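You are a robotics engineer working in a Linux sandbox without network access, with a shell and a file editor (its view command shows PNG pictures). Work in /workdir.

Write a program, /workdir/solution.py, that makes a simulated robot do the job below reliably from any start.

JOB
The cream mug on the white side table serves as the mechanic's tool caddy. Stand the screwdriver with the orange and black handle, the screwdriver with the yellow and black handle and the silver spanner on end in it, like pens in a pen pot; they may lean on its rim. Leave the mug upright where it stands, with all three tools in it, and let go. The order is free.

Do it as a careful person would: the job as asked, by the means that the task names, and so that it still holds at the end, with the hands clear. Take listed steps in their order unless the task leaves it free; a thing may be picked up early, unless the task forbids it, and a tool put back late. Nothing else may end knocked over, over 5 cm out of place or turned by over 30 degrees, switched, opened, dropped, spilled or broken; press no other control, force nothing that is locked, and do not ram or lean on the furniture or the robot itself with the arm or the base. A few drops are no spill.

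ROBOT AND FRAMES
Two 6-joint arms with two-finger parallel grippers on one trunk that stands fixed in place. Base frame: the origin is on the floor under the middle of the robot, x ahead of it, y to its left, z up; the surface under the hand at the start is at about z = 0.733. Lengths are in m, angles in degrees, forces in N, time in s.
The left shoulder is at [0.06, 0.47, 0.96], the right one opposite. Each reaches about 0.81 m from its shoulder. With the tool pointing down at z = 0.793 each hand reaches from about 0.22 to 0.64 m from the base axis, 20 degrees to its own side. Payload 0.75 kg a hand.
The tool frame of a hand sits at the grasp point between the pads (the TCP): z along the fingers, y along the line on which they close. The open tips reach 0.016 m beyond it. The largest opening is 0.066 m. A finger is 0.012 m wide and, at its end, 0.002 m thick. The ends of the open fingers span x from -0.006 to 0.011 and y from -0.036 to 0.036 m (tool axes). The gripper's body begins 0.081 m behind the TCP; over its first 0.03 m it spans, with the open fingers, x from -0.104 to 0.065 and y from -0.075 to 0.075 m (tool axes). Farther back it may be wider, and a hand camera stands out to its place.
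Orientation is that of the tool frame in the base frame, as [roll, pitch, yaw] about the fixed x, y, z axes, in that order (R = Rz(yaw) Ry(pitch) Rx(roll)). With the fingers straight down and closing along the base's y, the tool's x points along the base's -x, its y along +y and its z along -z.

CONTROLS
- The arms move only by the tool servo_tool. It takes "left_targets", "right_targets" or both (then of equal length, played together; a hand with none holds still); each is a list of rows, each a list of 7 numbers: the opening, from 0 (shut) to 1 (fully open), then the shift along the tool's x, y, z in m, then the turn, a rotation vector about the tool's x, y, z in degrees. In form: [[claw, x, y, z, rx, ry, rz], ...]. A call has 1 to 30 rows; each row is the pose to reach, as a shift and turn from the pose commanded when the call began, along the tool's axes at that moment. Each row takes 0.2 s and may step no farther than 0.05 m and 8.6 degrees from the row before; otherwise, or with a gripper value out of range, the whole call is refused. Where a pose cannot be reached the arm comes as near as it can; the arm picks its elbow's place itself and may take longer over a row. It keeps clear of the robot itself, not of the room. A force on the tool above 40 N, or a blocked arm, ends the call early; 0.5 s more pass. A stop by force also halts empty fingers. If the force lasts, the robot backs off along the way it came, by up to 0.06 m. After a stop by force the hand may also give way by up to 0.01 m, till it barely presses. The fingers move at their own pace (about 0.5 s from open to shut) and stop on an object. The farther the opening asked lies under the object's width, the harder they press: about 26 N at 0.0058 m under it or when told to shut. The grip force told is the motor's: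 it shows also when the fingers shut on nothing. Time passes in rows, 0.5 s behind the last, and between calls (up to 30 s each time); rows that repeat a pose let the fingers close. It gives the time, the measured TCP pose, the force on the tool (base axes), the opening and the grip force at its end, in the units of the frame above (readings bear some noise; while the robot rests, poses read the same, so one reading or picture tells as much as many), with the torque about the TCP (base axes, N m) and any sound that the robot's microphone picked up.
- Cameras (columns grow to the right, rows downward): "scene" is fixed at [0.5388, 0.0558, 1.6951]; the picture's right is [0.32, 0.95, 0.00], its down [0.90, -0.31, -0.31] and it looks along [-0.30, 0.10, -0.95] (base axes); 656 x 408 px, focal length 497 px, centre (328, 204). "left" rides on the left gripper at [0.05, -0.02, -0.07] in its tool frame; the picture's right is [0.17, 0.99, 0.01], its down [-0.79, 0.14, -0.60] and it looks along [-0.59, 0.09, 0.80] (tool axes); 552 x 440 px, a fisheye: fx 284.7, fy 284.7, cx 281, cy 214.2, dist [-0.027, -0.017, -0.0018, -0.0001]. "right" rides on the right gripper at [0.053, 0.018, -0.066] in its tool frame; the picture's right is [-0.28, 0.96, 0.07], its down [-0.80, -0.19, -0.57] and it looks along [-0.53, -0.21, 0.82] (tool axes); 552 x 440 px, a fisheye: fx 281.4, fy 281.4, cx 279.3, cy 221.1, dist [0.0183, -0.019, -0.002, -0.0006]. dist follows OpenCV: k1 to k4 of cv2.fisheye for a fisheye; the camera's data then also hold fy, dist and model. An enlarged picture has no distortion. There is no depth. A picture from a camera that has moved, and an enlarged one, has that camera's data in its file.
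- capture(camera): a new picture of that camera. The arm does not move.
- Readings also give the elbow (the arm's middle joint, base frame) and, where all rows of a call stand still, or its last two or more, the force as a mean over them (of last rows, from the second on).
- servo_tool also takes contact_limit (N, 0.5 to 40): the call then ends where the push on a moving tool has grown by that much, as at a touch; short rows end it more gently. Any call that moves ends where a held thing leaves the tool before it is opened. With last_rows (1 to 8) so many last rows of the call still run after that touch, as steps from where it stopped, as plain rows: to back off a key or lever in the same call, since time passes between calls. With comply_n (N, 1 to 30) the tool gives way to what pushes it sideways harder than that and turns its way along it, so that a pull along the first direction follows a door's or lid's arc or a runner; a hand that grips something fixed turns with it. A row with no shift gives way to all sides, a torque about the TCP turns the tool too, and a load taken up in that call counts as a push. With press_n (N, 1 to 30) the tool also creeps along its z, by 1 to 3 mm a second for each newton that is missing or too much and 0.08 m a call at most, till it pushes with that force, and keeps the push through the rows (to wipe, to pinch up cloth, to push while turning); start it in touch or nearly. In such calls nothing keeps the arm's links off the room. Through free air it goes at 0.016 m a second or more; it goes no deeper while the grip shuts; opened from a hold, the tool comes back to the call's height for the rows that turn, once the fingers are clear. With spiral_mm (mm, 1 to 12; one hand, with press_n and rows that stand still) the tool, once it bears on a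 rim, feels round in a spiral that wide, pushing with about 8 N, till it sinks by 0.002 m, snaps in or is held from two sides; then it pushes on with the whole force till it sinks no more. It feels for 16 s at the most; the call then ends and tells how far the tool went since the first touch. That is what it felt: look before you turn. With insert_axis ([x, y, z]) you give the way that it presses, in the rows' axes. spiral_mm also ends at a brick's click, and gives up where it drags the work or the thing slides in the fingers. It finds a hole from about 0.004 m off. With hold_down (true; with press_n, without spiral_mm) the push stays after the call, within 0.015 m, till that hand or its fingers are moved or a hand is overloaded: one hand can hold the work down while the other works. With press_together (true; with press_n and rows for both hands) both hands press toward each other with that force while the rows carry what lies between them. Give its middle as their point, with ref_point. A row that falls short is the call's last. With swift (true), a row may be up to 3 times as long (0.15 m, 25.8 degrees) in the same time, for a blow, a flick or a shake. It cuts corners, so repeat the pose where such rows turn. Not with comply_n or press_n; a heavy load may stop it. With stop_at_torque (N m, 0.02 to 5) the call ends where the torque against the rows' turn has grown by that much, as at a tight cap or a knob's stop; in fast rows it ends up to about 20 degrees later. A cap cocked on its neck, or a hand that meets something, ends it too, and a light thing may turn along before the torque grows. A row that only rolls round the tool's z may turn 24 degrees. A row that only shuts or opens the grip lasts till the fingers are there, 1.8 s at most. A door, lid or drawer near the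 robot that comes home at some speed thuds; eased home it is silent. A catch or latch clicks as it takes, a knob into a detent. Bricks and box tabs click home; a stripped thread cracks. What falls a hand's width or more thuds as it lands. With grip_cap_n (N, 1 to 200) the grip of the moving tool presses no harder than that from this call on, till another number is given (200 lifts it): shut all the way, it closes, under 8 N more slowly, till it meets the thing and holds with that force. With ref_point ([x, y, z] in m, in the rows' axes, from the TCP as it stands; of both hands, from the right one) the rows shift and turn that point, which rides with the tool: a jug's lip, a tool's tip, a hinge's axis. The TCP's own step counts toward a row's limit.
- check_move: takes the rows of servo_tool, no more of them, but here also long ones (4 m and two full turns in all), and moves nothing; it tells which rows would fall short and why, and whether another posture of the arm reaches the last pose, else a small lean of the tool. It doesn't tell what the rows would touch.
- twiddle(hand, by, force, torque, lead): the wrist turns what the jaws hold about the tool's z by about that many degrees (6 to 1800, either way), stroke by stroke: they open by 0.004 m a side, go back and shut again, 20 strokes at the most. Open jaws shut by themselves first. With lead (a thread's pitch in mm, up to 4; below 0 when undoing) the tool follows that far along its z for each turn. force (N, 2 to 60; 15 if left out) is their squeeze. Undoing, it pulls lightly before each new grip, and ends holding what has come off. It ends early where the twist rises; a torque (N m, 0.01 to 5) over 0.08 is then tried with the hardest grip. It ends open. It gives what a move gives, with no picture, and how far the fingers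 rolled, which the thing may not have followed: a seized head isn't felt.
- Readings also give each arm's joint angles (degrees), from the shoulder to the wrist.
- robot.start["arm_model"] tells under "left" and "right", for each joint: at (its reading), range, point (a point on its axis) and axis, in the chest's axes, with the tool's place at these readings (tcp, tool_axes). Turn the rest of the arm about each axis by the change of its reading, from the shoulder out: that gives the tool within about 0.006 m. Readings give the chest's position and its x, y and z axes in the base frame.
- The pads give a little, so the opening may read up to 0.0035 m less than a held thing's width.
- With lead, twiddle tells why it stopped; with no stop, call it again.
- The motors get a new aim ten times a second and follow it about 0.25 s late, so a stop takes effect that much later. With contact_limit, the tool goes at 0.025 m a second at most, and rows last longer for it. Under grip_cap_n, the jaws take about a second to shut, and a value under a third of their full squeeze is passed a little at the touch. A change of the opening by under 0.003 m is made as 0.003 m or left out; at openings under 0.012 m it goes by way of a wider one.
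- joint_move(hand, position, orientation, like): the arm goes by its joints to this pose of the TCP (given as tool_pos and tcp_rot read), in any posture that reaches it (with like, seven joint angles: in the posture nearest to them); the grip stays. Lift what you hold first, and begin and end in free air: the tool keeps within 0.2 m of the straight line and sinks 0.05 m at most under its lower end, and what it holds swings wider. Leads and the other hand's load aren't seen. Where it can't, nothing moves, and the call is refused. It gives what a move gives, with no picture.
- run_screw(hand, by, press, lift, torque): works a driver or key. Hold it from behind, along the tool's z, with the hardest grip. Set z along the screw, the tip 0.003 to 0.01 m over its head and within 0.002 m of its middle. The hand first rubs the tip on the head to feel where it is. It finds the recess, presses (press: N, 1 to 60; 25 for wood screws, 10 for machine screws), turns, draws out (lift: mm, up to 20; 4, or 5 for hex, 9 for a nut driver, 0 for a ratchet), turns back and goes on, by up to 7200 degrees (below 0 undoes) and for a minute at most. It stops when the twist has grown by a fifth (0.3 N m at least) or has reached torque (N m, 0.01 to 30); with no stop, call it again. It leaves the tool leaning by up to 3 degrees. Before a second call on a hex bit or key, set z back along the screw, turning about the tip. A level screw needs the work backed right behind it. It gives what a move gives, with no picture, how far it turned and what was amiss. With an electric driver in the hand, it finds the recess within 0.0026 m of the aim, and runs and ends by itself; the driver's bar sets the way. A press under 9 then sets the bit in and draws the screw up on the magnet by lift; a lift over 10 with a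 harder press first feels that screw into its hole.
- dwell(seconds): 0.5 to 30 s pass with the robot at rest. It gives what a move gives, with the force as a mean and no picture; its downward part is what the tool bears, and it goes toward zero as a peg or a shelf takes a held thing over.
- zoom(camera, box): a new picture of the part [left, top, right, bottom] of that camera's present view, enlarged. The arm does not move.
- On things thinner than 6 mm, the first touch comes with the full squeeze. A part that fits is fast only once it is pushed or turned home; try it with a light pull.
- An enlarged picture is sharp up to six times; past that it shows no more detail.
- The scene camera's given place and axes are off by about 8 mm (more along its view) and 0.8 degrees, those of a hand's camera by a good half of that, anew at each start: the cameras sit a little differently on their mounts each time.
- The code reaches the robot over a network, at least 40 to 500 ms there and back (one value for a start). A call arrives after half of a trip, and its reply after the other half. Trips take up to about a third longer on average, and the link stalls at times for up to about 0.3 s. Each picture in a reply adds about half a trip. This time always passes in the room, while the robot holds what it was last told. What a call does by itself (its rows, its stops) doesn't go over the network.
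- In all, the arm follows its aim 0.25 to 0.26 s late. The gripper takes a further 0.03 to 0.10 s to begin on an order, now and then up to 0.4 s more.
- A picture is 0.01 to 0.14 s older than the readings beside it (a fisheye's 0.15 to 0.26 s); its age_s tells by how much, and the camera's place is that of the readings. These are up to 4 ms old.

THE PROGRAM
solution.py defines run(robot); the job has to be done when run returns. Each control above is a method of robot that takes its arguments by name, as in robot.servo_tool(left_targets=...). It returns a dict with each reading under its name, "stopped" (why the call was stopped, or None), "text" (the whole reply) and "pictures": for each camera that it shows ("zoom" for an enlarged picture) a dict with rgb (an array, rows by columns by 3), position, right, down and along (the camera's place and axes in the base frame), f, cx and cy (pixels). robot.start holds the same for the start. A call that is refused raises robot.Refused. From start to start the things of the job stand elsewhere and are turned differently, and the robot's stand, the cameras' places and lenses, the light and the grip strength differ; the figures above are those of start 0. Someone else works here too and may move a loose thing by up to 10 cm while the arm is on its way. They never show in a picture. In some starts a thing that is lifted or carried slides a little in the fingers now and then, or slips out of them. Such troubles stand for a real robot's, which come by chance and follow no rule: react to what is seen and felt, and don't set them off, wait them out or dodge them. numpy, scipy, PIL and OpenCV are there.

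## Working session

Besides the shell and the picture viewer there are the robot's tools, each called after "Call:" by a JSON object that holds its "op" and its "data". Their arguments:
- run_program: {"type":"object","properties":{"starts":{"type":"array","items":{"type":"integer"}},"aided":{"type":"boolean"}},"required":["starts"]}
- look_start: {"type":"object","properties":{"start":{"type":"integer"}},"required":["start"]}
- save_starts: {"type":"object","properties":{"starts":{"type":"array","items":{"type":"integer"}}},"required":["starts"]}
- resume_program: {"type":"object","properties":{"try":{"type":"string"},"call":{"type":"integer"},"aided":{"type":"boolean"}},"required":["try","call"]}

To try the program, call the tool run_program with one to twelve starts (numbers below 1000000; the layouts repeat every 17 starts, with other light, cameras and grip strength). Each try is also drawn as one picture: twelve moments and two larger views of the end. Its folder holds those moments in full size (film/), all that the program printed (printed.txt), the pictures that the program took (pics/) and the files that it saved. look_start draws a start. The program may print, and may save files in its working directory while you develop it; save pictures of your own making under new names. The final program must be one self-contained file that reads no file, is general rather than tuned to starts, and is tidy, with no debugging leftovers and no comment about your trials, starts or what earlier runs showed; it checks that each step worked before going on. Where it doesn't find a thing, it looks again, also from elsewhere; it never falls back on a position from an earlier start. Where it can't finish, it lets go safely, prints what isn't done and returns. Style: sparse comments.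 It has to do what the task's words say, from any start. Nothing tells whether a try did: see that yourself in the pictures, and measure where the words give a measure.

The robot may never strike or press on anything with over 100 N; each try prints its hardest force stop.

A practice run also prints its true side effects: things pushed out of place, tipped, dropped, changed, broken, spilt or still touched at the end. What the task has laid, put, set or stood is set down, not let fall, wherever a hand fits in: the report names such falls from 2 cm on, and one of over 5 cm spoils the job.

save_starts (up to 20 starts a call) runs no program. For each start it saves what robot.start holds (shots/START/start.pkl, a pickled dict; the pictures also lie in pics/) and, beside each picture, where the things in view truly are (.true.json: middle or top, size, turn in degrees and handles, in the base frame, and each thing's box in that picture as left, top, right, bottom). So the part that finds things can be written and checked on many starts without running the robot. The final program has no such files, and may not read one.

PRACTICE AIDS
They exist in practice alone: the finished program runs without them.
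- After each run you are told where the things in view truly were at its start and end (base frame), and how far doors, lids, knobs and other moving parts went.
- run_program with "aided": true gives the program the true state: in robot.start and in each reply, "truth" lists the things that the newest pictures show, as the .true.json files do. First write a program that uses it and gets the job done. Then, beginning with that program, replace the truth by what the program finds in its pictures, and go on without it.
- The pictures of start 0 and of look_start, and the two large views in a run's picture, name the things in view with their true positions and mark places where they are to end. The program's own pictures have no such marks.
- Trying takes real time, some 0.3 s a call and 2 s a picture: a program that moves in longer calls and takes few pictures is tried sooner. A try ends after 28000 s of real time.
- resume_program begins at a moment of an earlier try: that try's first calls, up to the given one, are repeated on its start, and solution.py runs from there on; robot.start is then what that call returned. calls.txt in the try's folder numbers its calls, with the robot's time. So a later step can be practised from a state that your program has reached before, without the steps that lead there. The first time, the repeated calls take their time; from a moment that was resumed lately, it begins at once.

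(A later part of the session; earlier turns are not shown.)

```bash
cd /workdir && cat src/c_arm.py src/d_view.py
```

```text
# ---------------------------------------------------------------- the arms

class Setback(Exception):
    """A step did not work out; the job is looked at afresh."""


class Arm:
    def __init__(self, robot, hand):
        self.robot, self.hand = robot, hand
        self.signs = np.array([-SIDE[hand], 1, 1, -SIDE[hand], 1, -SIDE[hand]])
        self.parking = np.radians([40 * SIDE[hand], -30, 100, 0, 100, 0])
        self.opening = FULL_OPENING
        self.held = self.grasp = self.way_out = self.camera = None
        self.camera_error, self.camera_match = np.zeros(3), 0.55
        self.read(robot.start)
        self.guess_command()

    def read(self, reply):
        self.p = np.array(reply[self.hand + "_tool_pos"])
        self.R = Rotation.from_euler("xyz", reply[self.hand + "_tcp_rot"], degrees=True).as_matrix()
        self.q = np.radians(np.delete(reply[self.hand + "_joint angles"], 2)) * self.signs
        self.width = reply[self.hand + "_width"]
        if reply["stopped"]:
            self.guess_command()
        if self.width < 0.003 or "left the tool" in (reply["stopped"] or ""):
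            self.held = None
        return reply["stopped"]

    def guess_command(self):
        self.command = self.q - (joint_lag(self.q, 1) + joint_lag(self.q, -1)) / 2

    def place_camera(self, view):
        """Correct a view of this hand's camera for the error of its mount."""
        if self.width > FULL_OPENING - 0.0006:
            error, match = camera_error(view, self.p, self.R)
            if match > self.camera_match:
                self.camera_error, self.camera_match = error, match
        view.move(self.R @ self.camera_error)
        self.camera = (view.eye - self.p) @ self.R

    def send(self, commands, openings, **options):
        """Play joint commands as rows of servo_tool; returns why it stopped, or None."""
        for i in range(0, len(commands), 30):
            p0, R0, _ = forward(self.hand, self.command)
            p, R, _ = forward(self.hand, np.array(commands[i:i + 30]))
            rows = np.c_[np.clip(np.divide(openings[i:i + 30], FULL_OPENING), 0, 1), (p - p0) @ R0,
                         Rotation.from_matrix(R0.T @ R).as_rotvec(degrees=True)]
            self.command = commands[i:i + 30][-1]
            held = self.held
            stopped = self.read(self.robot.servo_tool(**{self.hand + "_targets": rows.tolist()}, **options))
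            if stopped or held is not self.held:
                return stopped or f"the {held.name} slipped out"
        return None

    def follow(self, path, speed=0.2, **options):
        """Move through the joint angles of path, leading each joint by its lag."""
        commands, previous, lag = [self.command], self.q, self.q - self.command
        for q in path:
            moving = np.abs(q - previous) > np.radians(0.12)
            lag = np.where(moving, joint_lag(q, q - previous), lag)
            previous = np.where(moving, q, previous)
            commands.append(q - lag)
        commands = np.array(commands)
        p, R, _ = forward(self.hand, commands)
        shifts = norm(np.diff(p, axis=0))
        turns = np.degrees(Rotation.from_matrix(np.swapaxes(R[:-1], 1, 2) @ R[1:]).magnitude())
        swings = np.degrees(np.abs(np.diff(commands, axis=0)).max(1))
        rows = np.r_[0, np.cumsum(np.max([shifts / (0.2 * speed), turns / 7, swings / 10], 0) + 1e-6)]
        at = np.linspace(0, rows[-1], int(np.ceil(rows[-1])) + 1)[1:]
        commands = np.transpose([np.interp(at, rows, c) for c in commands.T])
        stopped = self.send(commands, [self.opening] * len(commands), **options)
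        if not stopped:
            self.command = self.command + 0.7 * (self.q - path[-1])
        return stopped

    def line(self, p, R=None, speed=0.08, **options):
        path = straight(self.hand, self.p, self.R, p, self.R if R is None else R)
        if joint_margin(path[-1]) < -12 or np.abs(np.diff(np.vstack([self.q, path]), axis=0)).max() > 0.6:
            raise Setback("the arm cannot go there")
        return self.follow(path, speed, **options)

    def press(self, direction, force, rows):
        """Creep along direction till the hand bears on something with that force."""
        axis = (direction @ self.R).tolist()
        stopped = self.send([self.command] * rows, [self.opening] * rows, press_n=force, insert_axis=axis)
        if not stopped:
            self.command = self.q
        return stopped

    def grip(self, opening, rows=3):
        steps = np.r_[np.linspace(min(self.width, FULL_OPENING), opening, rows + 1)[1:], [opening] * 2]
        self.opening = opening
        return self.send([self.command] * len(steps), steps)


def joint_lag(q, direction):
    """How far friction and weight leave each joint from its command after a move that way."""
    reach = norm(UPPER_ARM) * np.sin(q[1] + 0.2) + FOREARM * np.sin(q[1] + q[2])
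    rising = [-0.2, 0.2, -0.3, -0.4, -0.5, -0.3]
    falling = [0.2, 5.2 * reach, 1.0, 0.4, 0.5, 0.3]
    return np.radians(np.where(direction > 0, rising, falling))


def straight(hand, p0, R0, p1, R1):
    """Joint angles along a straight move, without its first pose."""
    twist = Rotation.from_matrix(R0.T @ R1).as_rotvec()
    t = np.linspace(0, 1, int(max(norm(p1 - p0) / 0.008, norm(twist) / 0.04)) + 3)[1:, None]
    return inverse(hand, p0 + t * (p1 - p0), R0 @ Rotation.from_rotvec(t * twist).as_matrix())


def route(world, arm, goal):
    """The lowest clear way to the joint angles goal: up, across and down."""
    def usable(path, margin):
        return np.abs(np.diff(path, axis=0)).max() < 0.3 and joint_margin(path).min() > min(margin, 0) - 4

    def climb(q, shift):
        p, R, _ = forward(arm.hand, q)
        path = np.vstack([q, straight(arm.hand, p, R, p + shift, R)])
        return path if usable(path, joint_margin(q)) else None

    def across(a, b):
        by_joints = np.linspace(a, b, int(np.degrees(np.abs(b - a).max()) / 3) + 2)
        p, R, _ = forward(arm.hand, by_joints)
        direct = inverse(arm.hand, np.linspace(p[0], p[-1], len(p)), R)
        carry = arm.held is not None and usable(np.vstack([a, direct, b]), joint_margin(by_joints).min())
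        return direct if carry else by_joints

    def swing(q, degrees):
        return np.linspace(q, q - np.radians([0, degrees, 0, 0, 0, 0]), degrees // 2 + 1)

    def exits(q):
        ways = [q[None]] + [climb(q, h * UP) for h in (0.05, 0.1, 0.16, 0.24)] + [swing(q, d) for d in (14, 28, 44)]
        return [w for w in ways if w is not None and w[-1, 1] > Q_MIN[1] - 0.3]

    options = []
    for out, back in itertools.product(exits(arm.q), exits(goal)):
        path = np.vstack([out, across(out[-1], back[-1]), back[::-1]])
        gaps = world.clearance(arm.hand, path, max(arm.width, arm.opening), arm.held)
        gone = np.r_[0, np.cumsum(norm(np.diff(forward(arm.hand, path)[0], axis=0)))]
        wanted = np.minimum(0.04, np.minimum(gaps[0] + 0.15 * gone, gaps[-1] + 0.15 * (gone[-1] - gone)) - 0.004)
        lack = max((wanted - gaps).max(), 0)
        options.append((gone[-1] + 40 * lack, lack, path))
        if lack == 0 and len(options) == 1:
            break
    _, lack, path = min(options, key=lambda o: o[0])
    if lack > 0.025:
        raise Setback("there is no clear way")
    return path[1:]


# ---------------------------------------------------------------- pictures

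def ramp(x, zero, one):
    return np.clip((x - zero) / (one - zero), 0, 1)


def blur(image, sigma):
    return cv2.GaussianBlur(image, (0, 0), sigma)


def lookup(image, pixels):
    grid = pixels.reshape(-1, pixels.shape[-2], 2).astype(np.float32)
    return cv2.remap(image, grid, None, cv2.INTER_LINEAR).reshape(pixels.shape[:-1] + image.shape[2:])


class View:
    """One picture with its camera, its edges, and its colours relative to the white table."""

    def __init__(self, picture, white=None):
        self.eye, self.moved = np.array(picture["position"], float), np.zeros(3)
        self.axes = Rotation.from_matrix(np.column_stack([picture[k] for k in ("right", "down", "along")])).as_matrix()
        self.focal = np.array([picture["f"], picture.get("fy", picture["f"])])
        self.centre = np.array([picture["cx"], picture["cy"]]) - 0.5
        self.fisheye = picture["dist"] if picture.get("model") == "fisheye" else None
        rgb = blur(picture["rgb"].astype(np.float32), 0.7)
        self.size = np.array(rgb.shape[1::-1])
        self.white = self.table_colour(rgb) if white is None else white
        self.layers, self.blurred = {}, {}
        self.finger = np.zeros((2, 3))
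        self.find_colours(rgb / self.white)
        self.find_edges(rgb / self.white)

    def move(self, shift):
        self.eye, self.moved = self.eye + shift, self.moved + shift

    def mask_finger(self, p, R, width):
        """Note the two planes through the camera that bound what the nearer finger hides."""
        side = np.sign((self.eye - p) @ R[:, 1])
        edge = np.array([[0.009, width / 2 - 0.0005, 0.016], [0.028, width / 2 + 0.0072, -0.05]]) * [1, side, 1]
        tip, root = p + edge @ R.T - self.eye
        self.finger = np.array([side * np.cross(root, tip), np.cross(tip, R[:, 1])])

    def hides(self, points):
        return ((points - self.eye) @ self.finger.T > 0).all(-1)

    def bend(self, angle):
        return angle * np.polyval([*self.fisheye[::-1], 1], np.minimum(angle, 1.3) ** 2)

    def project(self, points):
        d = (points - self.eye) @ self.axes
        if self.fisheye is None:
            scale = 1 / np.maximum(d[..., 2], 1e-4)
        else:
            off = np.hypot(d[..., 0], d[..., 1]) + 1e-9
            scale = self.bend(np.arctan2(off, d[..., 2])) / off
        return d[..., :2] * scale[..., None] * self.focal + self.centre

    def rays(self, pixels):
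        xy = (pixels - self.centre) / self.focal
        angles = np.linspace(0, 1.3, 200)
        angle = np.arctan(norm(xy)) if self.fisheye is None else np.interp(norm(xy), self.bend(angles), angles)
        return np.concatenate([unit(xy) * np.sin(angle)[..., None], np.cos(angle)[..., None]], -1) @ self.axes.T

    def on_plane(self, pixels, z):
        rays = self.rays(pixels)
        return self.eye + rays * (z - self.eye[2]) / np.minimum(rays[..., 2:], -1e-3)

    def shows(self, points):
        pixels = self.project(points)
        in_lens = self.fisheye is None or norm((pixels - self.centre) / self.focal) < 0.98
        return np.all((pixels > 2) & (pixels < self.size - 3), -1) & in_lens

    def table_colour(self, rgb):
        pixels = np.mgrid[2:self.size[0]:4, 2:self.size[1]:4].reshape(2, -1).T
        x, y, _ = self.on_plane(pixels, TABLE_GUESS).T
        inside = (x > 0.25) & (x < 0.62) & (np.abs(y) < 0.5)
        colours = rgb[pixels[:, 1], pixels[:, 0]][inside if inside.sum() > 200 else slice(None)]
        low, high = np.percentile(colours.sum(1), [65, 92])
        return np.maximum(np.median(colours[(colours.sum(1) >= low) & (colours.sum(1) <= high)], 0), 1)

    def find_colours(self, rgb):
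        red, green, blue = np.moveaxis(rgb, -1, 0)
        light = rgb.max(-1)
        warmth = (red - blue) / (red + 0.08)
        hue = (green - blue) / np.maximum(red - blue, 0.02)
        vivid = ramp(warmth, 0.33, 0.45)
        self.layers.update({
            "yellow screwdriver": vivid * ramp(hue, 0.5, 0.62) * ramp(hue, 1.25, 1.1),
            "orange screwdriver": vivid * ramp(hue, 0.58, 0.46) * ramp(hue, 0.03, 0.12),
            "cream": ramp(warmth, 0.05, 0.11) * ramp(warmth, 0.45, 0.35) * ramp(light, 0.2, 0.3),
            "dark": ramp(light, 0.55, 0.42) * (1 - vivid),
            "table": ramp(light, 0.55, 0.75) * ramp(np.abs(warmth), 0.13, 0.07),
            "light": light})

    def find_edges(self, rgb):
        red, green, blue = np.moveaxis(np.log(rgb + 0.15), -1, 0)
        planes = np.dstack([(red + green + blue) / 3, 2 * blur(red - green, 1), 2 * blur(blue - (red + green) / 2, 1)])
        gx, gy = cv2.Scharr(planes, -1, 1, 0) / 32, cv2.Scharr(planes, -1, 0, 1) / 32
        a, b = (gx * gx - gy * gy).sum(-1), 2 * (gx * gy).sum(-1)
        strength, angle = np.hypot(a, b) ** 0.5, np.arctan2(b, a) / 2
        self.normals = np.dstack([np.cos(angle), np.sin(angle)])
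        dx, dy = np.moveaxis(self.normals * strength[..., None] * 10000, -1, 0).astype(np.int16)
        crisp = cv2.morphologyEx(strength, cv2.MORPH_TOPHAT, np.ones((7, 7)))
        self.edges = (cv2.Canny(dx, dy, 100, 180, L2gradient=True) > 0) * ramp(crisp, 0.005, 0.035)
        brighter = np.sign(gx[..., 0] * self.normals[..., 0] + gy[..., 0] * self.normals[..., 1])
        self.layers["edge"] = np.dstack([np.cos(2 * angle), np.sin(2 * angle)]) * self.edges[..., None]
        self.layers["step"] = self.normals * (self.edges * brighter)[..., None]
        self.layers["busy"] = self.edges

    def sample(self, layer, pixels, sigma):
        if (layer, sigma) not in self.blurred:
            gain = 2.5 * sigma if layer in ("edge", "step", "busy") else 1
            self.blurred[layer, sigma] = gain * blur(self.layers[layer].astype(np.float32), sigma)
        return lookup(self.blurred[layer, sigma], pixels)

    def sigma(self, points, slack):
        """The blur in pixels that forgives slack metres at these points."""
        pixels = slack * self.focal[0] / norm(points.reshape(-1, 3).mean(0) - self.eye)
        return float(1.5 ** np.clip(np.round(np.log(pixels) / np.log(1.5)), 0, 6))

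    def colour_at(self, layer, points, slack):
        return self.sample(layer, self.project(points), self.sigma(points, slack))

    def edge_at(self, points, tangents, slack, signed=False):
        """How well an edge runs along each tangent; if signed, it must be darker to its left."""
        pixels = self.project(points)
        tx, ty = np.moveaxis(unit(self.project(points + 2e-4 * tangents) - pixels), -1, 0)
        a, b = np.moveaxis(self.sample("step" if signed else "edge", pixels, self.sigma(points, slack)), -1, 0)
        match = b * tx - a * ty if signed else a * (ty * ty - tx * tx) - 2 * b * tx * ty
        return np.tanh(1.3 * np.maximum(match, 0))

    def edge_seeds(self, z):
        """Places and bearings, on the plane at z, of the edges near the table top."""
        near_table = blur(self.layers["table"].astype(np.float32), 12) > 0.3
        rows, columns = np.nonzero((self.edges > 0.5) & near_table)
        pixels = np.c_[columns, rows].astype(float)
        points = self.on_plane(pixels, z)
        bearings = bearing(self.on_plane(pixels + self.normals[rows, columns][:, ::-1] * [1, -1], z) - points)
        keep = np.flatnonzero((points[:, 0] > 0.1) & (points[:, 0] < 0.8) & (np.abs(points[:, 1]) < 0.8))
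        keep = keep[::len(keep) // 3000 + 1]
        return points[keep], bearings[keep]


def arc(middle, radius, degrees):
    return middle + radius * heading(np.array(degrees)), heading(np.array(degrees) + 90)


def stroke(a, b, count):
    return np.linspace(a, b, count + 2)[1:-1], np.tile(unit(np.subtract(b, a)), (count, 1))


def drawing(parts):
    """Points and tangents of arcs and strokes."""
    return np.array([np.vstack(column) for column in zip(*parts)])


DRIVER_SIDE = drawing([arc([0.008, 0.008, 0], 0.008, [98, 106, 115, 126, 140, 156, 170]),
                       stroke([0.005, 0.016, 0], [0.06, 0.016, 0], 6),
                       stroke([0.056, 0.0165, 0], [0.083, 0.0118, 0], 3),
                       stroke([0.081, 0.012, 0], [0.095, 0.013, 0], 2),
                       arc([0.095, 0.007, 0], 0.006, [85, 78, 71, 63, 52, 35]),
                       stroke([0.125, 0.003, 0], [0.208, 0.003, 0], 7)])
HEAD, RING = np.array([0.0145, 0, 0.0005]), np.array([0.163, 0, 0.0042])
SPANNER_BODY = drawing([arc(RING - 0.001 * UP, 0.0105, range(-100, 101, 40)),
                        arc(HEAD, 0.0146, [55, 75, 95, 115, -55, -75, -95, -115]),
                        arc(HEAD + 0.0015 * UP, 0.0146, [160, 180, 200]),
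                        *[stroke([0.04, y * 0.0069, 0], [0.152, y * 0.0059, 0], 9) for y in (1, -1)],
                        *[stroke([0.026, y * 0.0097, 0], [0.044, y * 0.0069, 0], 2) for y in (1, -1)]])
SPANNER_HOLE = drawing([arc(RING, 0.0072, range(0, 360, 36))])
SPANNER_JAW = drawing([stroke([-0.013, y * 0.0067, 0.002], [0.002, y * 0.0067, 0.002], 3) for y in (1, -1)]
                      + [stroke([0.002, y * 0.0067, 0.002], [0.0057, 0, 0.002], 1) for y in (1, -1)]) @ turn(UP, -15)
SPANNER_JAW[0] += HEAD
FINGERS = drawing([stroke(*(np.array(ends) * [1, y, 1])[::y], count) for y in (1, -1) for *ends, count in (
    ([0.0138, 0.0499, -0.014], [0.0079, 0.0363, 0.016], 8), ([0.0079, 0.0335, 0.016], [-0.0017, 0.0335, 0.016], 4),
    ([-0.0017, 0.0335, 0.016], [-0.0163, 0.0375, -0.024], 8))])


def driver_match(view, tool, slack):
    """How well a screwdriver's outline and colours fit the picture, from 0 to 1."""
    (s, radius, _), (run, rise, _) = DRIVER_SIDE.transpose(0, 2, 1)
    slope = rise / run
    axis, sight = tool.axis[..., None, :], (view.eye - tool.end)[..., None, :]
    ahead = (sight * axis).sum(-1)
    facing = sight - ahead[..., None] * axis
    away, facing = norm(facing), unit(facing)
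    across = np.cross(axis, facing)
    cos = (radius + slope * (ahead - s)) / away
    on_outline = np.abs(cos) < 1
    cos = np.clip(cos, -1, 1)[..., None]
    outline = 0
    for side in (1, -1):
        radial = cos * facing + side * np.sqrt(1 - cos ** 2) * across
        points = tool.along(s) + radius[:, None] * radial
        tangents = unit(np.cross(radial - slope[:, None] * axis, view.eye - points))
        outline = outline + (view.edge_at(points, tangents, slack) * on_outline).sum(-1)
    outline = outline / (2 * np.maximum(on_outline.sum(-1), 10))

    def skin(layer, stations):
        middle, r = tool.along(stations), DRIVER.radius(stations)[:, None]
        points = np.concatenate([middle + r * (0.8 * facing + side * across) for side in (0.55, -0.55)], -2)
        return view.colour_at(layer, points, slack).mean(-1)

    colours = (skin(tool.name, [0.004, 0.009, 0.015]) + skin("dark", [0.026, 0.04, 0.058, 0.074])
               + skin(tool.name, [0.087, 0.092, 0.097])) / 3
    point = view.edge_at(tool.along([0.204]), across, slack) + view.colour_at("dark", tool.along([0.197]), slack)
    return 0.5 * outline + 0.42 * colours + 0.04 * point[..., 0]


def spanner_match(view, tool, slack, on_table):
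    """How well the spanner's edges fit, on either face; on the table there must be none just outside them."""
    def placed(points):
        return tool.end[..., None, :] + points @ np.swapaxes(tool.axes, -1, -2)

    def edges(part, signed=False):
        points, tangents = placed(part[0]), part[1] @ np.swapaxes(tool.axes, -1, -2)
        return np.where(view.hides(points), 0.6, view.edge_at(points, tangents, slack, signed)).mean(-1)

    jaw = np.maximum(edges(SPANNER_JAW), edges(SPANNER_JAW * [1, -1, 1]))
    hole = (edges(SPANNER_HOLE) + edges(SPANNER_HOLE, on_table)) / 2
    shank = tool.along(np.linspace(0.025, 0.15, 8))
    painted = sum(view.colour_at(name, shank, slack).mean(-1) for name in KINDS if KINDS[name] is DRIVER)
    match = 0.65 * edges(SPANNER_BODY) + 0.2 * hole + 0.15 * jaw - 0.5 * painted
    if not on_table:
        return match
    gap = 0.002 + 2 * slack + 2 * norm(tool.tip - view.eye).mean() / view.focal[0]
    s = np.linspace(0.005, 0.165, 9)
    around = [np.c_[s, y * (SPANNER.radius(s) + gap), 0 * s] for y in (1, -1)]
    around += [[x, y, 0] for x in (-gap, SPANNER.length + 2 * gap + 0.004) for y in (-0.008, 0, 0.008)]
    return match - 0.5 * view.colour_at("busy", placed(np.vstack(around)), slack).mean(-1)


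def tool_match(view, tool, slack, on_table):
    return driver_match(view, tool, slack) if tool.kind is DRIVER else spanner_match(view, tool, slack, on_table)


RIM = heading(np.arange(0, 360, 10))


def rim_marks(view, mug, slack):
    """For each place round the rim: does the picture show a cream rim with the shaded inside next to it?"""
    top = mug[..., None, :] + (MUG_HEIGHT - 0.001) * UP
    step = view.edge_at(top + MUG_INNER * RIM, np.cross(UP, RIM), slack, signed=True)
    cream = np.minimum(view.colour_at("cream", top + (MUG_INNER - 0.003) * RIM, slack),
                       view.colour_at("cream", top + (MUG_INNER + 0.0015) * RIM, slack) + 0.4)
    return step * cream


def search(match, guesses, steps, slacks, rivals=3):
    """Climb match(x, slack) from the best distinct guesses; returns the best x and its match."""
    rng = np.random.default_rng(0)
    steps = np.array(steps, float)
    if not len(guesses):
        return np.zeros(len(steps)), 0.0
    values = np.concatenate([match(part, slacks[0]) for part in np.array_split(guesses, len(guesses) // 1500 + 1)])
    means = []
    for _ in range(rivals):
        means.append(guesses[values.argmax()])
        values[norm((guesses - means[-1]) / steps) < 4] = -1
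    means = np.array(means)
    spread = np.tile(np.diag(steps), (rivals, 1, 1))
    for slack in np.repeat(slacks, 4):
        x = means[:, None] + rng.standard_normal((rivals, 100, spread.shape[1])) @ spread
        x += 0.04 * steps * rng.standard_normal(x.shape)
        best = np.take_along_axis(x, np.argsort(-match(x, slack))[:, :15, None], 1)
        spread = 1.2 * (best - means[:, None]) / np.sqrt(15)
        means = best.mean(1)
    values = match(means, slacks[-1])
    return means[values.argmax()], float(values.max())


def scatter(reach, count):
    return np.random.default_rng(0).uniform(-1, 1, (count, len(reach))) * reach


def camera_error(view, p, R):
    """How far a hand's camera is from its given place, in the tool's axes, judged by the open fingers."""
    def match(x, slack):
        return view.edge_at(p + (FINGERS[0] - x[..., None, :]) @ R.T, FINGERS[1] @ R.T, slack, signed=True).mean(-1)

    return search(match, scatter(np.full(3, 0.018), 3000), [0.002] * 3, [0.002, 0.001, 0.0005])


def find_mug(view, table):
    def match(x, slack):
        return rim_marks(view, x, slack).mean(-1) - (20 * (x[..., 2] - table)) ** 2

    points, bearings = view.edge_seeds(table + MUG_HEIGHT)
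    guesses = np.vstack([points + MUG_INNER * heading(bearings + side) - MUG_HEIGHT * UP for side in (90, -90)])
    return search(match, guesses, [0.003, 0.003, 0.003], [0.003, 0.001])


def find_lying(view, name, table):
    def tool(x):
        return flat_tool(name, x[..., :2], x[..., 2], x[..., 3:])

    def match(x, slack):
        t = tool(x)
        beside = np.concatenate([t.along([0.02, 0.06, 0.1, 0.14]) + side * t.axes[..., None, :, 1]
                                 for side in (0.03, -0.03)], -2)
        on_table = view.colour_at("table", beside, slack).mean(-1)
        return tool_match(view, t, slack, True) * ramp(on_table, -0.3, 0.7) - (5 * (x[..., 3] - table)) ** 2

    kind = KINDS[name]
    station = 0.045 if kind is DRIVER else 0.09
    points, bearings = view.edge_seeds(table + kind.axis_height)
    guesses = []
    for flip, side in itertools.product((0, 180), (90, -90)):
        middle = points + kind.radius(station) * heading(bearings + side) + (kind.length / 2 - station) * heading(bearings + flip)
        guesses.append(np.c_[middle[:, :2], bearings + flip, np.full(len(points), table)])
    x, value = search(match, np.vstack(guesses), [0.004, 0.004, 4, 0.004], [0.003, 0.0015, 0.001], 5)
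    return tool(x), value


def find_standing(view, name, mug):
    """Fit a tool with its tip on the mug's floor; x[:2] is the tip's place and x[2:] where it passes the rim."""
    def tool(x):
        foot, rest = x[..., :2] @ [X, Y] + MUG_FLOOR * UP, x[..., 2:] @ [X, Y] + MUG_HEIGHT * UP
        return leaning_tool(name, mug + foot, mug + rest)

    def match(x, slack):
        foot, rest = x[..., :2], x[..., 2:]
        outside = np.maximum(np.maximum(norm(foot), norm(rest)) - MUG_INNER, 0)
        value = tool_match(view, tool(x), slack, False) - 30 * outside
        if KINDS[name] is DRIVER:
            return value
        # The spanner is faint in the mug: it must also lean on the rim and cover it there.
        out = heading(bearing(rest)[..., None] + [-5, 0, 5])
        rim = view.edge_at(mug + MUG_HEIGHT * UP + MUG_INNER * out, np.cross(UP, out), 0.0015, signed=True).mean(-1)
        upright = np.maximum(0.031 - norm(rest), 0) + np.maximum(0.05 - norm(rest - foot), 0)
        return value - 0.3 * rim - 30 * upright

    x, value = search(match, scatter(np.full(4, MUG_INNER), 12000), [0.004, 0.004, 0.002, 0.002], [0.003, 0.0015, 0.0008], 5)
    return tool(x), value


def refit_tool(view, guess, about, reach, stiffness, on_table):
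    """Fit a tool within reach (as in Tool.varied) of a guess; stiffness is what each full departure costs."""
    def match(x, slack):
        return tool_match(view, guess.varied(x, about), slack, on_table) - (x / reach) ** 2 @ stiffness

    steps = np.minimum(reach, [0.005, 0.003, 0.005, 2.5, 3])
    x, value = search(match, scatter(reach, 4500), steps, [0.003, 0.0015, 0.0007, 0.0007])
    tool = guess.varied(x, about)
    return tool, value / max(view.shows(tool.balls()[0]).mean(), 0.55)


def find_handle(view, mug):
    """The way the mug's handle points, or None."""
    out = heading(np.arange(0, 360, 4))[:, None]
    across = np.cross(UP, out)
    crest = mug + np.array([0.046, 0.053, 0.06, 0.067])[:, None] * out + 0.076 * UP
    sides = sum(view.edge_at(crest + side * across, out, 0.0015) for side in (0.006, -0.006)) / 2
    beside = sum(view.colour_at("cream", crest + side * across, 0.0015) for side in (0.014, -0.014)) / 2
    match = (view.colour_at("cream", crest, 0.0015) * (sides + 1 - beside) / 2).mean(1)
    return out[match.argmax(), 0] if match.max() > 0.25 else None


def mug_match(view, rim, up, slack):
    """How well a mug seen from close above fits, by its rim and its floor; rim is the rim's middle."""
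    rim, up = rim[..., None, :], up[..., None, :]
    around = unit(np.cross(up, RIM))
    out = np.cross(around, up)

    def off_axis(points, depth):
        rays, centre = points - view.eye, rim - depth * up - view.eye
        return norm(rays * ((centre * up).sum(-1) / (rays * up).sum(-1))[..., None] - centre)

    lip = view.colour_at("cream", rim + (MUG_INNER + 0.001) * out, slack)
    inner = view.edge_at(rim + MUG_INNER * out - 0.001 * up, around, slack, signed=True)
    outer = view.edge_at(rim + MUG_RADIUS * out - 0.002 * up, around, slack)
    beyond, floor = rim + (MUG_RADIUS + 0.004) * out, rim - MUG_DEPTH * up + (MUG_INNER - 0.0015) * out
    past_wall = np.minimum(off_axis(beyond, MUG_HEIGHT), off_axis(beyond, MUG_HEIGHT / 3)) > MUG_RADIUS
    wrong = (view.colour_at("cream", beyond, slack) * past_wall
             + view.colour_at("table", rim + (MUG_INNER - 0.002) * out, slack))
    bottom = (view.edge_at(floor, around, slack, signed=True) * view.colour_at("cream", floor + 0.004 * out, slack)
              * (off_axis(floor, 0) < MUG_INNER - 0.002))
    return (lip * (0.4 * inner + 0.3 * outer) + 0.4 * bottom - 0.3 * wrong).mean(-1)


class MugFix:
    """The rim's middle, and the tilt that the hand's camera sees in the mug, which is the hand's own error."""

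    def __init__(self, mug):
        self.state = np.r_[mug + MUG_HEIGHT * UP, 0, 0]
        self.doubt = np.array([0.018, 0.018, 0.01, 4, 4])
        self.found = False

    @staticmethod
    def tilt(state):
        return turn(X, state[..., 3]) @ turn(Y, state[..., 4])

    def look(self, view, tcp):
        """Refine the fix; returns whether the view bears it out, as far as the fingers let it be seen."""
        def righted(x):
            return np.concatenate([tcp + apply(np.swapaxes(self.tilt(x), -1, -2), x[..., :3] - tcp), x[..., 3:]], -1)

        def match(x, slack):
            departure = norm((righted(x) - self.state) / self.doubt)
            return mug_match(view, x[..., :3], self.tilt(x)[..., 2], slack) - 0.005 * departure ** 2

        expected = tcp + self.tilt(self.state) @ (self.state[:3] - tcp)
        x = np.r_[expected, self.state[3:]]
        for reach in (self.doubt * [3.5, 3.5, 2, 0.5, 0.5], [0, 0, 0, 10, 10]):
            x, value = search(match, x + scatter(reach, 2500), [0.003, 0.003, 0.005, 2, 2], [0.002, 0.001, 0.0007])
        if value > 0.12:
            self.state, self.doubt, self.found = righted(x), np.array([0.007, 0.007, 0.006, 1.5, 1.5]), True
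            return True
        glimpsed = value > 0.04 and norm(x[:3] - expected) < 0.015
        return self.found and (glimpsed or view.hides(expected + MUG_INNER * RIM).mean() > 0.7)

    def off_axis(self, arm):
        """How far the held tool's tip is from the mug's axis."""
        return norm((arm.p + self.tilt(self.state).T @ arm.R @ arm.held.tip - self.state[:3])[:2])

    def pose(self, way, held, above_rim):
        return self.state[:3] - MUG_HEIGHT * UP + way.tcp(held, above_rim), self.tilt(self.state) @ way.R
```

```bash
cd /workdir && cat src/e_plan.py src/f_job.py
```

```text
# ---------------------------------------------------------------- plans

LOOKS = (0.11, 0.02, -0.04)


@dataclass
class Grasp:
    """A pose of the hand in a lying tool's axes, with the fingertips on the table. May be a batch."""
    station: np.ndarray
    p: np.ndarray
    R: np.ndarray
    back: np.ndarray
    cost: np.ndarray
    direct: np.ndarray

    def __getitem__(self, i):
        return Grasp(*(part[i] for part in vars(self).values()))

    def pose(self, tool, above=0.0):
        return tool.end + apply(tool.axes, self.p + above * self.back), tool.axes @ self.R


def list_grasps(kind, stations, rolls):
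    """The direct ones suit the mug: the tip will hang down, in sight of the hand's camera."""
    pitches, swings = (11, 4, 17, 23, 32, 42, -3, -13, -24, -35), (0, 180, 20, -20, 160, 200)
    station, pitch, roll, swing = np.transpose(list(itertools.product(stations, pitches, rolls, swings)))
    R = turn(X, roll) @ turn(Y, -pitch) @ turn(UP, swing) @ FINGERS_DOWN
    depth = ((R @ fingertips(kind.opening).T)[:, 2].min(1) + kind.axis_height) / -R[:, 2, 2]
    cost = ((pitch - 11) / 30) ** 2 + (roll / max(rolls) * 2) ** 2 + 0.5 * (swing > 90) + 2 * (swing % 180 != 0)
    direct = (swing == 0) & (station == stations[0]) & (pitch > 0) & (pitch < 25) & (np.abs(roll) < 0.7 * max(rolls))
    return Grasp(station, station[:, None] * X + depth[:, None] * R[..., 2], R, turn(X, roll)[..., 2],
                 cost + 25 * np.abs(station - stations[0]), direct)


GRASPS = {DRIVER: list_grasps(DRIVER, (0.047, 0.063, 0.03, 0.087), (0, 8, -8, 16, -16, 23, -23, 30, -30)),
          SPANNER: list_grasps(SPANNER, (0.055, 0.08, 0.105, 0.13), (0, 4, -4, 8, -8))}
DIRECT = {kind: grasps[grasps.direct] for kind, grasps in GRASPS.items()}


def shortfall(value, enough, least):
    """0 from enough upward, rising to 1 at least, and infinite below that."""
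    return np.where(value < least, np.inf, np.maximum((enough - value) / (enough - least), 0) ** 2)


def grasp_cost(world, hand, tool, grasp):
    """What each grasp of a lying tool costs; infinite where the hand cannot get there."""
    q = np.stack([inverse(hand, *grasp.pose(tool, above)) for above in (0, 0.04, 0.08)], -2)
    cost = grasp.cost + 2 * shortfall(joint_margin(q).min(-1), 14, 0)
    cost = np.where(np.ptp(q, axis=-2).max(-1) < 1, cost, np.inf)
    able = np.isfinite(cost)
    to_fixed, to_all = (world.clearance(hand, q[able], tool.kind.opening, skip=skip, on_table=True).min(-1)
                        for skip in (list(world.lying), [tool.name]))
    cost[able] += np.where(to_fixed > 0.005, 3 * (np.maximum(0.03 - to_all, 0) / 0.023) ** 2, np.inf)
    return cost


def best_grasp(world, hand, tool, grasps):
    cost = grasp_cost(world, hand, tool, grasps)
    return grasps[world.choose(cost)], cost.min()


def plan_place(world, hand, tool, grasp, taker):
    """A free place on the table where hand can lay the tool and taker can best pick it up, and its cost."""
    x, y, yaw = np.mgrid[0.23:0.58:0.03, -0.3:0.56:0.035, -180:180:15].reshape(3, -1)
    places = flat_tool(tool.name, np.c_[x, y, 0 * x] + (tool.kind.length / 2 - 0.05) * heading(yaw), yaw, world.height)
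    cost = 3 * shortfall(world.room_for(places), 0.065, 0.03) + grasp_cost(world, hand, places, grasp)
    places, cost = places[np.isfinite(cost)], cost[np.isfinite(cost)]
    if not len(cost):
        return None, np.inf
    swing = inverse(hand, *grasp.pose(places)) - inverse(hand, *grasp.pose(tool))
    later = grasp_cost(world, taker, places[:, None], DIRECT[tool.kind]).min(1)
    nearer = 6 + 10 * norm(places.at(0.05)[:, :2] - [0.34, 0.2 * SIDE[taker]])
    cost += np.minimum(later, nearer) + 0.1 * np.abs(swing).max(1) + norm(places.at(0.1) - tool.at(0.1))
    return places[world.choose(cost)], cost.min()


def plan_relay(world, tool, taker):
    """The cost, hand and grasp for moving a tool to a better place."""
    options = []
    for hand in HANDS:
        grasps = GRASPS[tool.kind]
        cost = grasp_cost(world, hand, tool, grasps)
        for camera_side in (grasps.R[:, 0, 0] < 0, grasps.R[:, 0, 0] > 0):
            i = world.choose(np.where(camera_side, cost, np.inf))
            if camera_side[i] and np.isfinite(cost[i]):
                options.append((cost[i] + plan_place(world, hand, tool, grasps[i], taker)[1], hand, grasps[i]))
    return min(options, key=lambda o: o[0], default=(np.inf, None, None))


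@dataclass
class Insertion:
    """A way into the mug: the hand's axes, the way the tool leans, and how far it passes the middle."""
    R: np.ndarray
    lean: np.ndarray
    aside: np.ndarray

    def tip(self, above_rim):
        """The tip's place, from the mug's base."""
        sunk = np.clip((LOOKS[1] - above_rim) / (LOOKS[1] + MUG_DEPTH), 0, 1)
        return self.aside - (0.002 + 0.019 * sunk) * self.lean + (MUG_HEIGHT + above_rim) * UP

    def tcp(self, held, above_rim):
        return self.tip(above_rim) - apply(self.R, held.tip)

    def outcome(self, name, mug):
        rest = (MUG_INNER - KINDS[name].radius(0.095)) * self.lean + MUG_HEIGHT * UP
        return leaning_tool(name, mug + self.aside - 0.03 * self.lean + MUG_FLOOR * UP, mug + self.aside + rest)


def frame(first, second):
    second = unit(second - (second * first).sum(-1, keepdims=True) * first)
    return np.stack([first, second, np.cross(first, second)], -1)


def plan_insertion(world, hand, held):
    """The best way into the mug for a tool held like this, and its cost."""
    sways = range(-90, 91, 15) if held.kind is DRIVER else range(-45, 46, 15)
    azimuth, sway, aside = np.transpose(list(itertools.product(range(-180, 180, 10), sways, (0, 0.009, -0.009))))
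    lean, tilt = heading(azimuth + sway), np.radians(held.kind.lean)
    R = frame(-np.cos(tilt) * UP - np.sin(tilt) * lean, heading(azimuth)) @ frame(held.axis, UP).T
    ways = Insertion(R, lean, aside[:, None] * np.cross(UP, lean))

    p = np.stack([world.mug + ways.tcp(held, above) for above in (*LOOKS, -0.065, -MUG_DEPTH)], 1)
    p = np.concatenate([p, p[:, -1:] - 0.06 * R[:, None, :, 2]], 1)
    q = inverse(hand, p, R[:, None])
    cost = 3 * shortfall(joint_margin(q).min(1), 22, 3) + np.where(np.ptp(q, axis=1).max(1) < 1.2, 0, np.inf)
    cost += 3 * shortfall(world.clearance(hand, q, 0.05, skip=["mug", *world.standing]).min(1), 0.06, 0.02)
    cost += 12 * shortfall(world.clearance(hand, q, 0.05, skip=["mug"]).min(1), 0.03, -0.01)
    centres, radii = held.carried_to(p[:, :-1], R[:, None]).balls(40)
    for other in world.standing.values():
        cost += 4 * shortfall((other.distance(centres) - radii).min((1, 2)), 0.008, -0.04)
    cost += 0.6 * (sway / max(sways)) ** 2 + 20 * np.abs(aside)
    for other in world.lying.values():
        if other.name != held.name:
            cost += 3 * shortfall(norm((world.mug + 0.075 * lean - other.at(0.05))[:, :2]), 0.16, 0)
    i = world.choose(cost)
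    return Insertion(R[i], lean[i], ways.aside[i]), cost.min()


def plan_step(world, tool, relays):
    """The hand and grasp for a lying tool, and the hand that it is first to be laid ready for, if any."""
    usual = tool.seen_from(*DIRECT[tool.kind][0].pose(tool))
    into_mug = {hand: plan_insertion(world, hand, usual)[1] for hand in HANDS}
    grasps = {hand: best_grasp(world, hand, tool, DIRECT[tool.kind]) for hand in HANDS}
    taker = min(HANDS, key=lambda hand: into_mug[hand] + min(grasps[hand][1], 1.5 + 2 * relays))
    if not np.isfinite(into_mug[taker]):
        return None
    grasp, cost = grasps[taker]
    if cost > 2 + 2 * relays:
        relay_cost, hand, relay_grasp = plan_relay(world, tool, taker)
        if relay_cost < cost:
            return hand, relay_grasp, taker
    return (taker, grasp, None) if np.isfinite(cost) else None


def plan_hover(world, hand, tool, grasp):
    """Joint angles above a grasp from which the hand's camera sees the whole tool, if there is room for that."""
    p, R = grasp.pose(tool, 0.08)
    shift = (tool.seen_from(p, R).at(tool.kind.length / 2)[0] + 0.04) * R[:, 0] * [1, 1, 0]
    part, rise = np.transpose(list(itertools.product((1, 0.5, 0), np.arange(0, 0.13, 0.02))))
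    q = inverse(hand, p + part[:, None] * shift + rise[:, None] * UP, R)
    room = np.minimum(world.clearance(hand, q, FULL_OPENING, skip=[tool.name]), 0.04)
    margin = np.minimum(joint_margin(q), 20)
    able = (margin > -3) & (np.abs(q - inverse(hand, p, R)).max(1) < 1)
    return q[np.where(able, room + 0.001 * margin + 0.01 * part - 0.05 * rise, -1).argmax()]


def plan_sighting(world, arm, p, R, further):
    """Joint angles near a pose above the mug at which the camera sees the mug between the fingers."""
    slit = R @ np.cross(UP, arm.camera + 0.01 * X)
    sideways = unit(R[:, 1] * [1, 1, 0])
    shift = slit @ (world.mug + MUG_HEIGHT * UP - p - R @ arm.camera) / (slit @ sideways) + further
    q = inverse(arm.hand, p + np.linspace(shift, 0, 8)[:, None] * sideways, R)
    return q[np.minimum(joint_margin(q), 3).argmax()]


# ---------------------------------------------------------------- the job

OUTLOOKS = ((0.33, 0.4, 0), (0.35, 0.12, -25), (0.47, 0.25, -150))


def check(stopped):
    if stopped:
        raise Setback(stopped)


class Job:
    def __init__(self, robot):
        self.robot, self.world = robot, World()
        self.arms = {hand: Arm(robot, hand) for hand in HANDS}
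        self.whites = {}
        self.seen_in_mug = set()
        self.attempts = dict.fromkeys(KINDS, 0)
        self.relays = dict.fromkeys(KINDS, 0)

    def view(self, camera, over_table=False):
        picture = self.robot.capture(camera=camera)["pictures"][camera]
        view = View(picture, None if over_table else self.whites[camera])
        self.whites[camera] = view.white
        if camera in self.arms:
            self.arms[camera].place_camera(view)
        else:
            view.move(self.world.scene_error)
        return view

    def close_up(self, camera, view, middle, radius):
        half = np.minimum(radius * view.focal[0] / norm(middle - view.eye), view.size / 2)
        centre = np.clip(view.project(middle), half, view.size - half)
        box = [int(v) for v in (*(centre - half), *(centre + half))]
        near = View(self.robot.zoom(camera=camera, box=box)["pictures"]["zoom"], view.white)
        near.move(view.moved)
        return near

    def park(self, but=None):
        for arm in self.arms.values():
            if arm is not but and np.abs(arm.q - arm.parking).max() > 0.15:
                check(arm.follow(route(self.world, arm, arm.parking)))

    def travel(self, arm, q):
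        self.park(but=arm)
        if arm.held is None:
            arm.opening = FULL_OPENING
        check(arm.follow(route(self.world, arm, q)))

    def outlooks(self):
        """Views of the table: the scene camera's, then the hands' from several places."""
        self.world.overview = self.view("scene", over_table=True)
        yield "scene", self.world.overview
        for hand, (x, y, yaw) in itertools.product(HANDS, OUTLOOKS):
            p = np.array([x, SIDE[hand] * y, self.world.height + 0.28])
            self.travel(self.arms[hand], inverse(hand, p, turn(UP, SIDE[hand] * yaw) @ FINGERS_DOWN))
            yield hand, self.view(hand, over_table=True)

    def survey(self):
        """Find the mug and each tool, on the table or in the mug."""
        world = self.world
        self.park()
        missing, world.lying, self.seen_in_mug = ["mug", *KINDS], {}, set()
        for camera, view in self.outlooks():
            mug, match = find_mug(view, world.height)
            near = self.close_up(camera, view, mug + 0.11 * UP, 0.125) if match > 0.3 else None
            if near and "mug" in missing:
                rim = view.on_plane(view.project(mug + MUG_HEIGHT * UP), world.height + MUG_HEIGHT)
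                world.mug, world.mug_handle = rim - MUG_HEIGHT * UP, find_handle(near, mug)
                missing.remove("mug")
            missing = [name for name in missing if name == "mug" or not self.locate(name, view, near, mug)]
            if not missing:
                return
        print("Not found:", ", ".join(missing))
        if "mug" in missing:
            raise Setback("the mug is not seen standing upright")

    def locate(self, name, view, near, mug):
        world, kind = self.world, KINDS[name]
        lying, on_table = find_lying(view, name, world.height)
        standing, in_mug = find_standing(near, name, mug) if near else (None, 0)
        if on_table > max(kind.sure_match, in_mug):
            world.lying[name] = flat_tool(name, lying.at(kind.length / 2), bearing(lying.axis), world.height)
            world.standing.pop(name, None)
            return True
        if in_mug > kind.sure_match:
            world.standing[name] = standing.shifted(world.mug - mug)
        if in_mug > kind.likely_match and name in world.standing:
            self.seen_in_mug.add(name)
        return name in self.seen_in_mug

    def close_in(self, arm, tool, grasp):
        """Bring the open fingers just over a lying tool in two looks; returns it as seen, and levelled."""
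        self.travel(arm, plan_hover(self.world, arm.hand, tool, grasp))
        thickness = 2 * tool.kind.axis_height
        for first, reach, above in ((True, [0.045, 0.045, 0.025, 10, 7], 0.022 + 0.7 * thickness),
                                    (False, [0.014, 0.014, 0.012, 5, 7], 0.011 + 0.6 * thickness)):
            view = self.view(arm.hand, over_table=first)
            seen, match = refit_tool(view, tool, grasp.station, reach, [0.02, 0.02, 0.1, 0.02, 0.05], True)
            if match < 0.8 * tool.kind.sure_match:
                raise Setback(f"the {tool.name} is not where it was")
            tool = seen.turned_to(turn(UP, bearing(seen.axis)) @ turn(Y, tool.kind.droop), grasp.station)
            arm.opening = FULL_OPENING if first else tool.kind.opening
            arm.way_out = grasp.pose(tool, 0.07)
            level = (arm.p - grasp.pose(tool)[0])[2] - 0.015
            if level > 0.06:
                check(arm.line(*grasp.pose(tool, level)))
            check(arm.line(*grasp.pose(tool, above)))
        return seen, tool

    def pick(self, arm, expected, grasp):
        world, name = self.world, expected.name
        seen, tool = self.close_in(arm, expected, grasp)
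        up = tool.axes @ grasp.back
        arm.line(*grasp.pose(tool, 0.011), speed=0.04)
        arm.press(-up, 3, 12)
        if (arm.p - grasp.pose(tool)[0]) @ up > 0.015:
            raise Setback(f"the fingers did not get round the {name}")
        table = arm.p[2] + (fingertips(arm.width) @ arm.R[2]).min()
        arm.grip(0.0, rows=5)
        if abs(arm.width - 2 * tool.kind.radius(grasp.station)) > 0.006:
            raise Setback(f"the fingers missed the {name}")

        # The pads have centred the tool and squared it up.
        held = seen.seen_from(arm.p, arm.R)
        held = held.turned_to(frame(unit(held.axis * [1, 0, 1]), np.sign(held.axes[1, 1]) * Y), grasp.station)
        arm.held, arm.grasp = held.shifted(-held.end[1] * Y), grasp
        del world.lying[name]
        drift = np.clip(0.5 * (tool.at(grasp.station) - expected.at(grasp.station)), -0.015, 0.015)
        world.correct(np.r_[drift[:2], np.clip(table - world.height, -0.012, 0.012)])

        overhang = PLATE_FRONT + 0.025 - min(tool.end[0], tool.tip[0])
        if overhang > 0:
            check(arm.line(arm.p + 0.012 * UP))
            check(arm.line(arm.p + overhang * X))
        check(arm.line(arm.p + 0.04 * UP))
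        arm.way_out = None

    def look_at_held(self, arm):
        """See how the tool now lies in the fingers; returns the view."""
        view, held = self.view(arm.hand), arm.held.carried_to(arm.p, arm.R)
        view.mask_finger(arm.p, arm.R, arm.width)
        seen, match = refit_tool(view, held, arm.grasp.station, held.kind.play, [0.03, 0.06, 0.06, 0.06, 0.1], False)
        if match < held.kind.held_match - 0.01 * self.world.setbacks:
            raise Setback(f"the {held.name} lies askew in the fingers")
        arm.held = seen.seen_from(arm.p, arm.R)
        return view

    def lay_down(self, arm, taker):
        world, grasp = self.world, arm.grasp
        place, _ = plan_place(world, arm.hand, arm.held.carried_to(arm.p, arm.R), grasp, taker)
        if place is None:
            raise Setback("there is no room on the table")
        self.travel(arm, inverse(arm.hand, *grasp.pose(place, 0.06)))
        arm.way_out = grasp.pose(place, 0.06)
        check(arm.line(*grasp.pose(place, 0.015)))
        arm.press(-UP, 3, 12)
        arm.grip(place.kind.opening)
        arm.held, world.lying[place.name] = None, place
        self.withdraw(arm)

    def sight_mug(self, arm, way):
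        fix = MugFix(self.world.mug)
        for further in (0, 0.025, -0.025):
            self.travel(arm, plan_sighting(self.world, arm, *fix.pose(way, arm.held, LOOKS[0]), further))
            if fix.look(self.look_at_held(arm), arm.p):
                return fix
        raise Setback("the mug is not where it was")

    def insert(self, arm):
        world, name = self.world, arm.held.name
        self.look_at_held(arm)
        way, cost = plan_insertion(world, arm.hand, arm.held)
        if not np.isfinite(cost):
            raise Setback("the mug is out of reach")
        fix = self.sight_mug(arm, way)
        arm.way_out = fix.pose(way, arm.held, LOOKS[0] - 0.01)
        check(arm.line(*arm.way_out))
        for above in LOOKS[1:]:
            check(arm.line(*fix.pose(way, arm.held, above), speed=0.05))
            if not fix.look(self.look_at_held(arm), arm.p) or (above < 0 and fix.off_axis(arm) > MUG_INNER):
                raise Setback(f"the mug is not under the {name}")
            check(arm.line(*fix.pose(way, arm.held, above - 0.006), speed=0.04))
        check(arm.line(*fix.pose(way, arm.held, 0.012 - MUG_DEPTH), speed=0.03))
        check(arm.press(-UP, 2, 8))
        self.look_at_held(arm)
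        if fix.off_axis(arm) > MUG_RADIUS + 0.005 or (arm.p - fix.pose(way, arm.held, -MUG_DEPTH)[0])[2] > 0.025:
            raise Setback(f"the {name} did not reach the mug's floor")
        arm.grip(min(arm.width + 0.03, FULL_OPENING), rows=8)
        arm.held, world.standing[name] = None, way.outcome(name, world.mug)
        arm.way_out = arm.p - 0.06 * arm.R[:, 2], arm.R
        self.withdraw(arm)

    def withdraw(self, arm):
        way_out, arm.way_out = arm.way_out, None
        if way_out:
            if arm.held is None and arm.opening == 0:
                arm.grip(min(arm.width + 0.03, FULL_OPENING))
            check(arm.line(*way_out, speed=0.05))

    def free_hands(self):
        for arm in self.arms.values():
            self.withdraw(arm)
            if arm.held is not None:
                self.lay_down(arm, arm.hand)

    def advance(self):
        """Put the next tool into the mug, or move it to where it can be picked up for that."""
        world = self.world
        for name in sorted(world.lying, key=lambda name: (self.attempts[name] // 5, list(KINDS).index(name))):
            step = plan_step(world, world.lying[name], self.relays[name])
            if step is None:
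                continue
            hand, grasp, taker = step
            self.attempts[name] += 1
            self.pick(self.arms[hand], world.lying[name], grasp)
            if taker:
                self.lay_down(self.arms[hand], taker)
                self.relays[name] += 1
            else:
                self.relays[name] = 0
                self.insert(self.arms[hand])
                world.setbacks = 0
            return
        raise Setback("no further tool is within reach")

    def attempt(self, step):
        try:
            step()
        except (Setback, self.robot.Refused) as trouble:
            print("Setback:", trouble)
            self.world.setbacks += 1
            return False
        return True

    def work(self):
        vain_searches = 0
        while self.world.setbacks < 10 and vain_searches < 2:
            if self.attempt(self.free_hands) and self.attempt(self.survey):
                if len(self.seen_in_mug) == len(KINDS) or sum(self.attempts.values()) > 24:
                    break
                if self.world.lying:
                    self.attempt(self.advance)
                else:
                    vain_searches += 1
        for step in (self.free_hands, self.park):
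            any(self.attempt(step) for _ in range(3))
        left = [name for name in KINDS if name not in self.seen_in_mug]
        print("Not done: not seen in the mug: " + ", ".join(left) if left else "All three tools stand in the mug.")


def run(robot):
    Job(robot).work()
```

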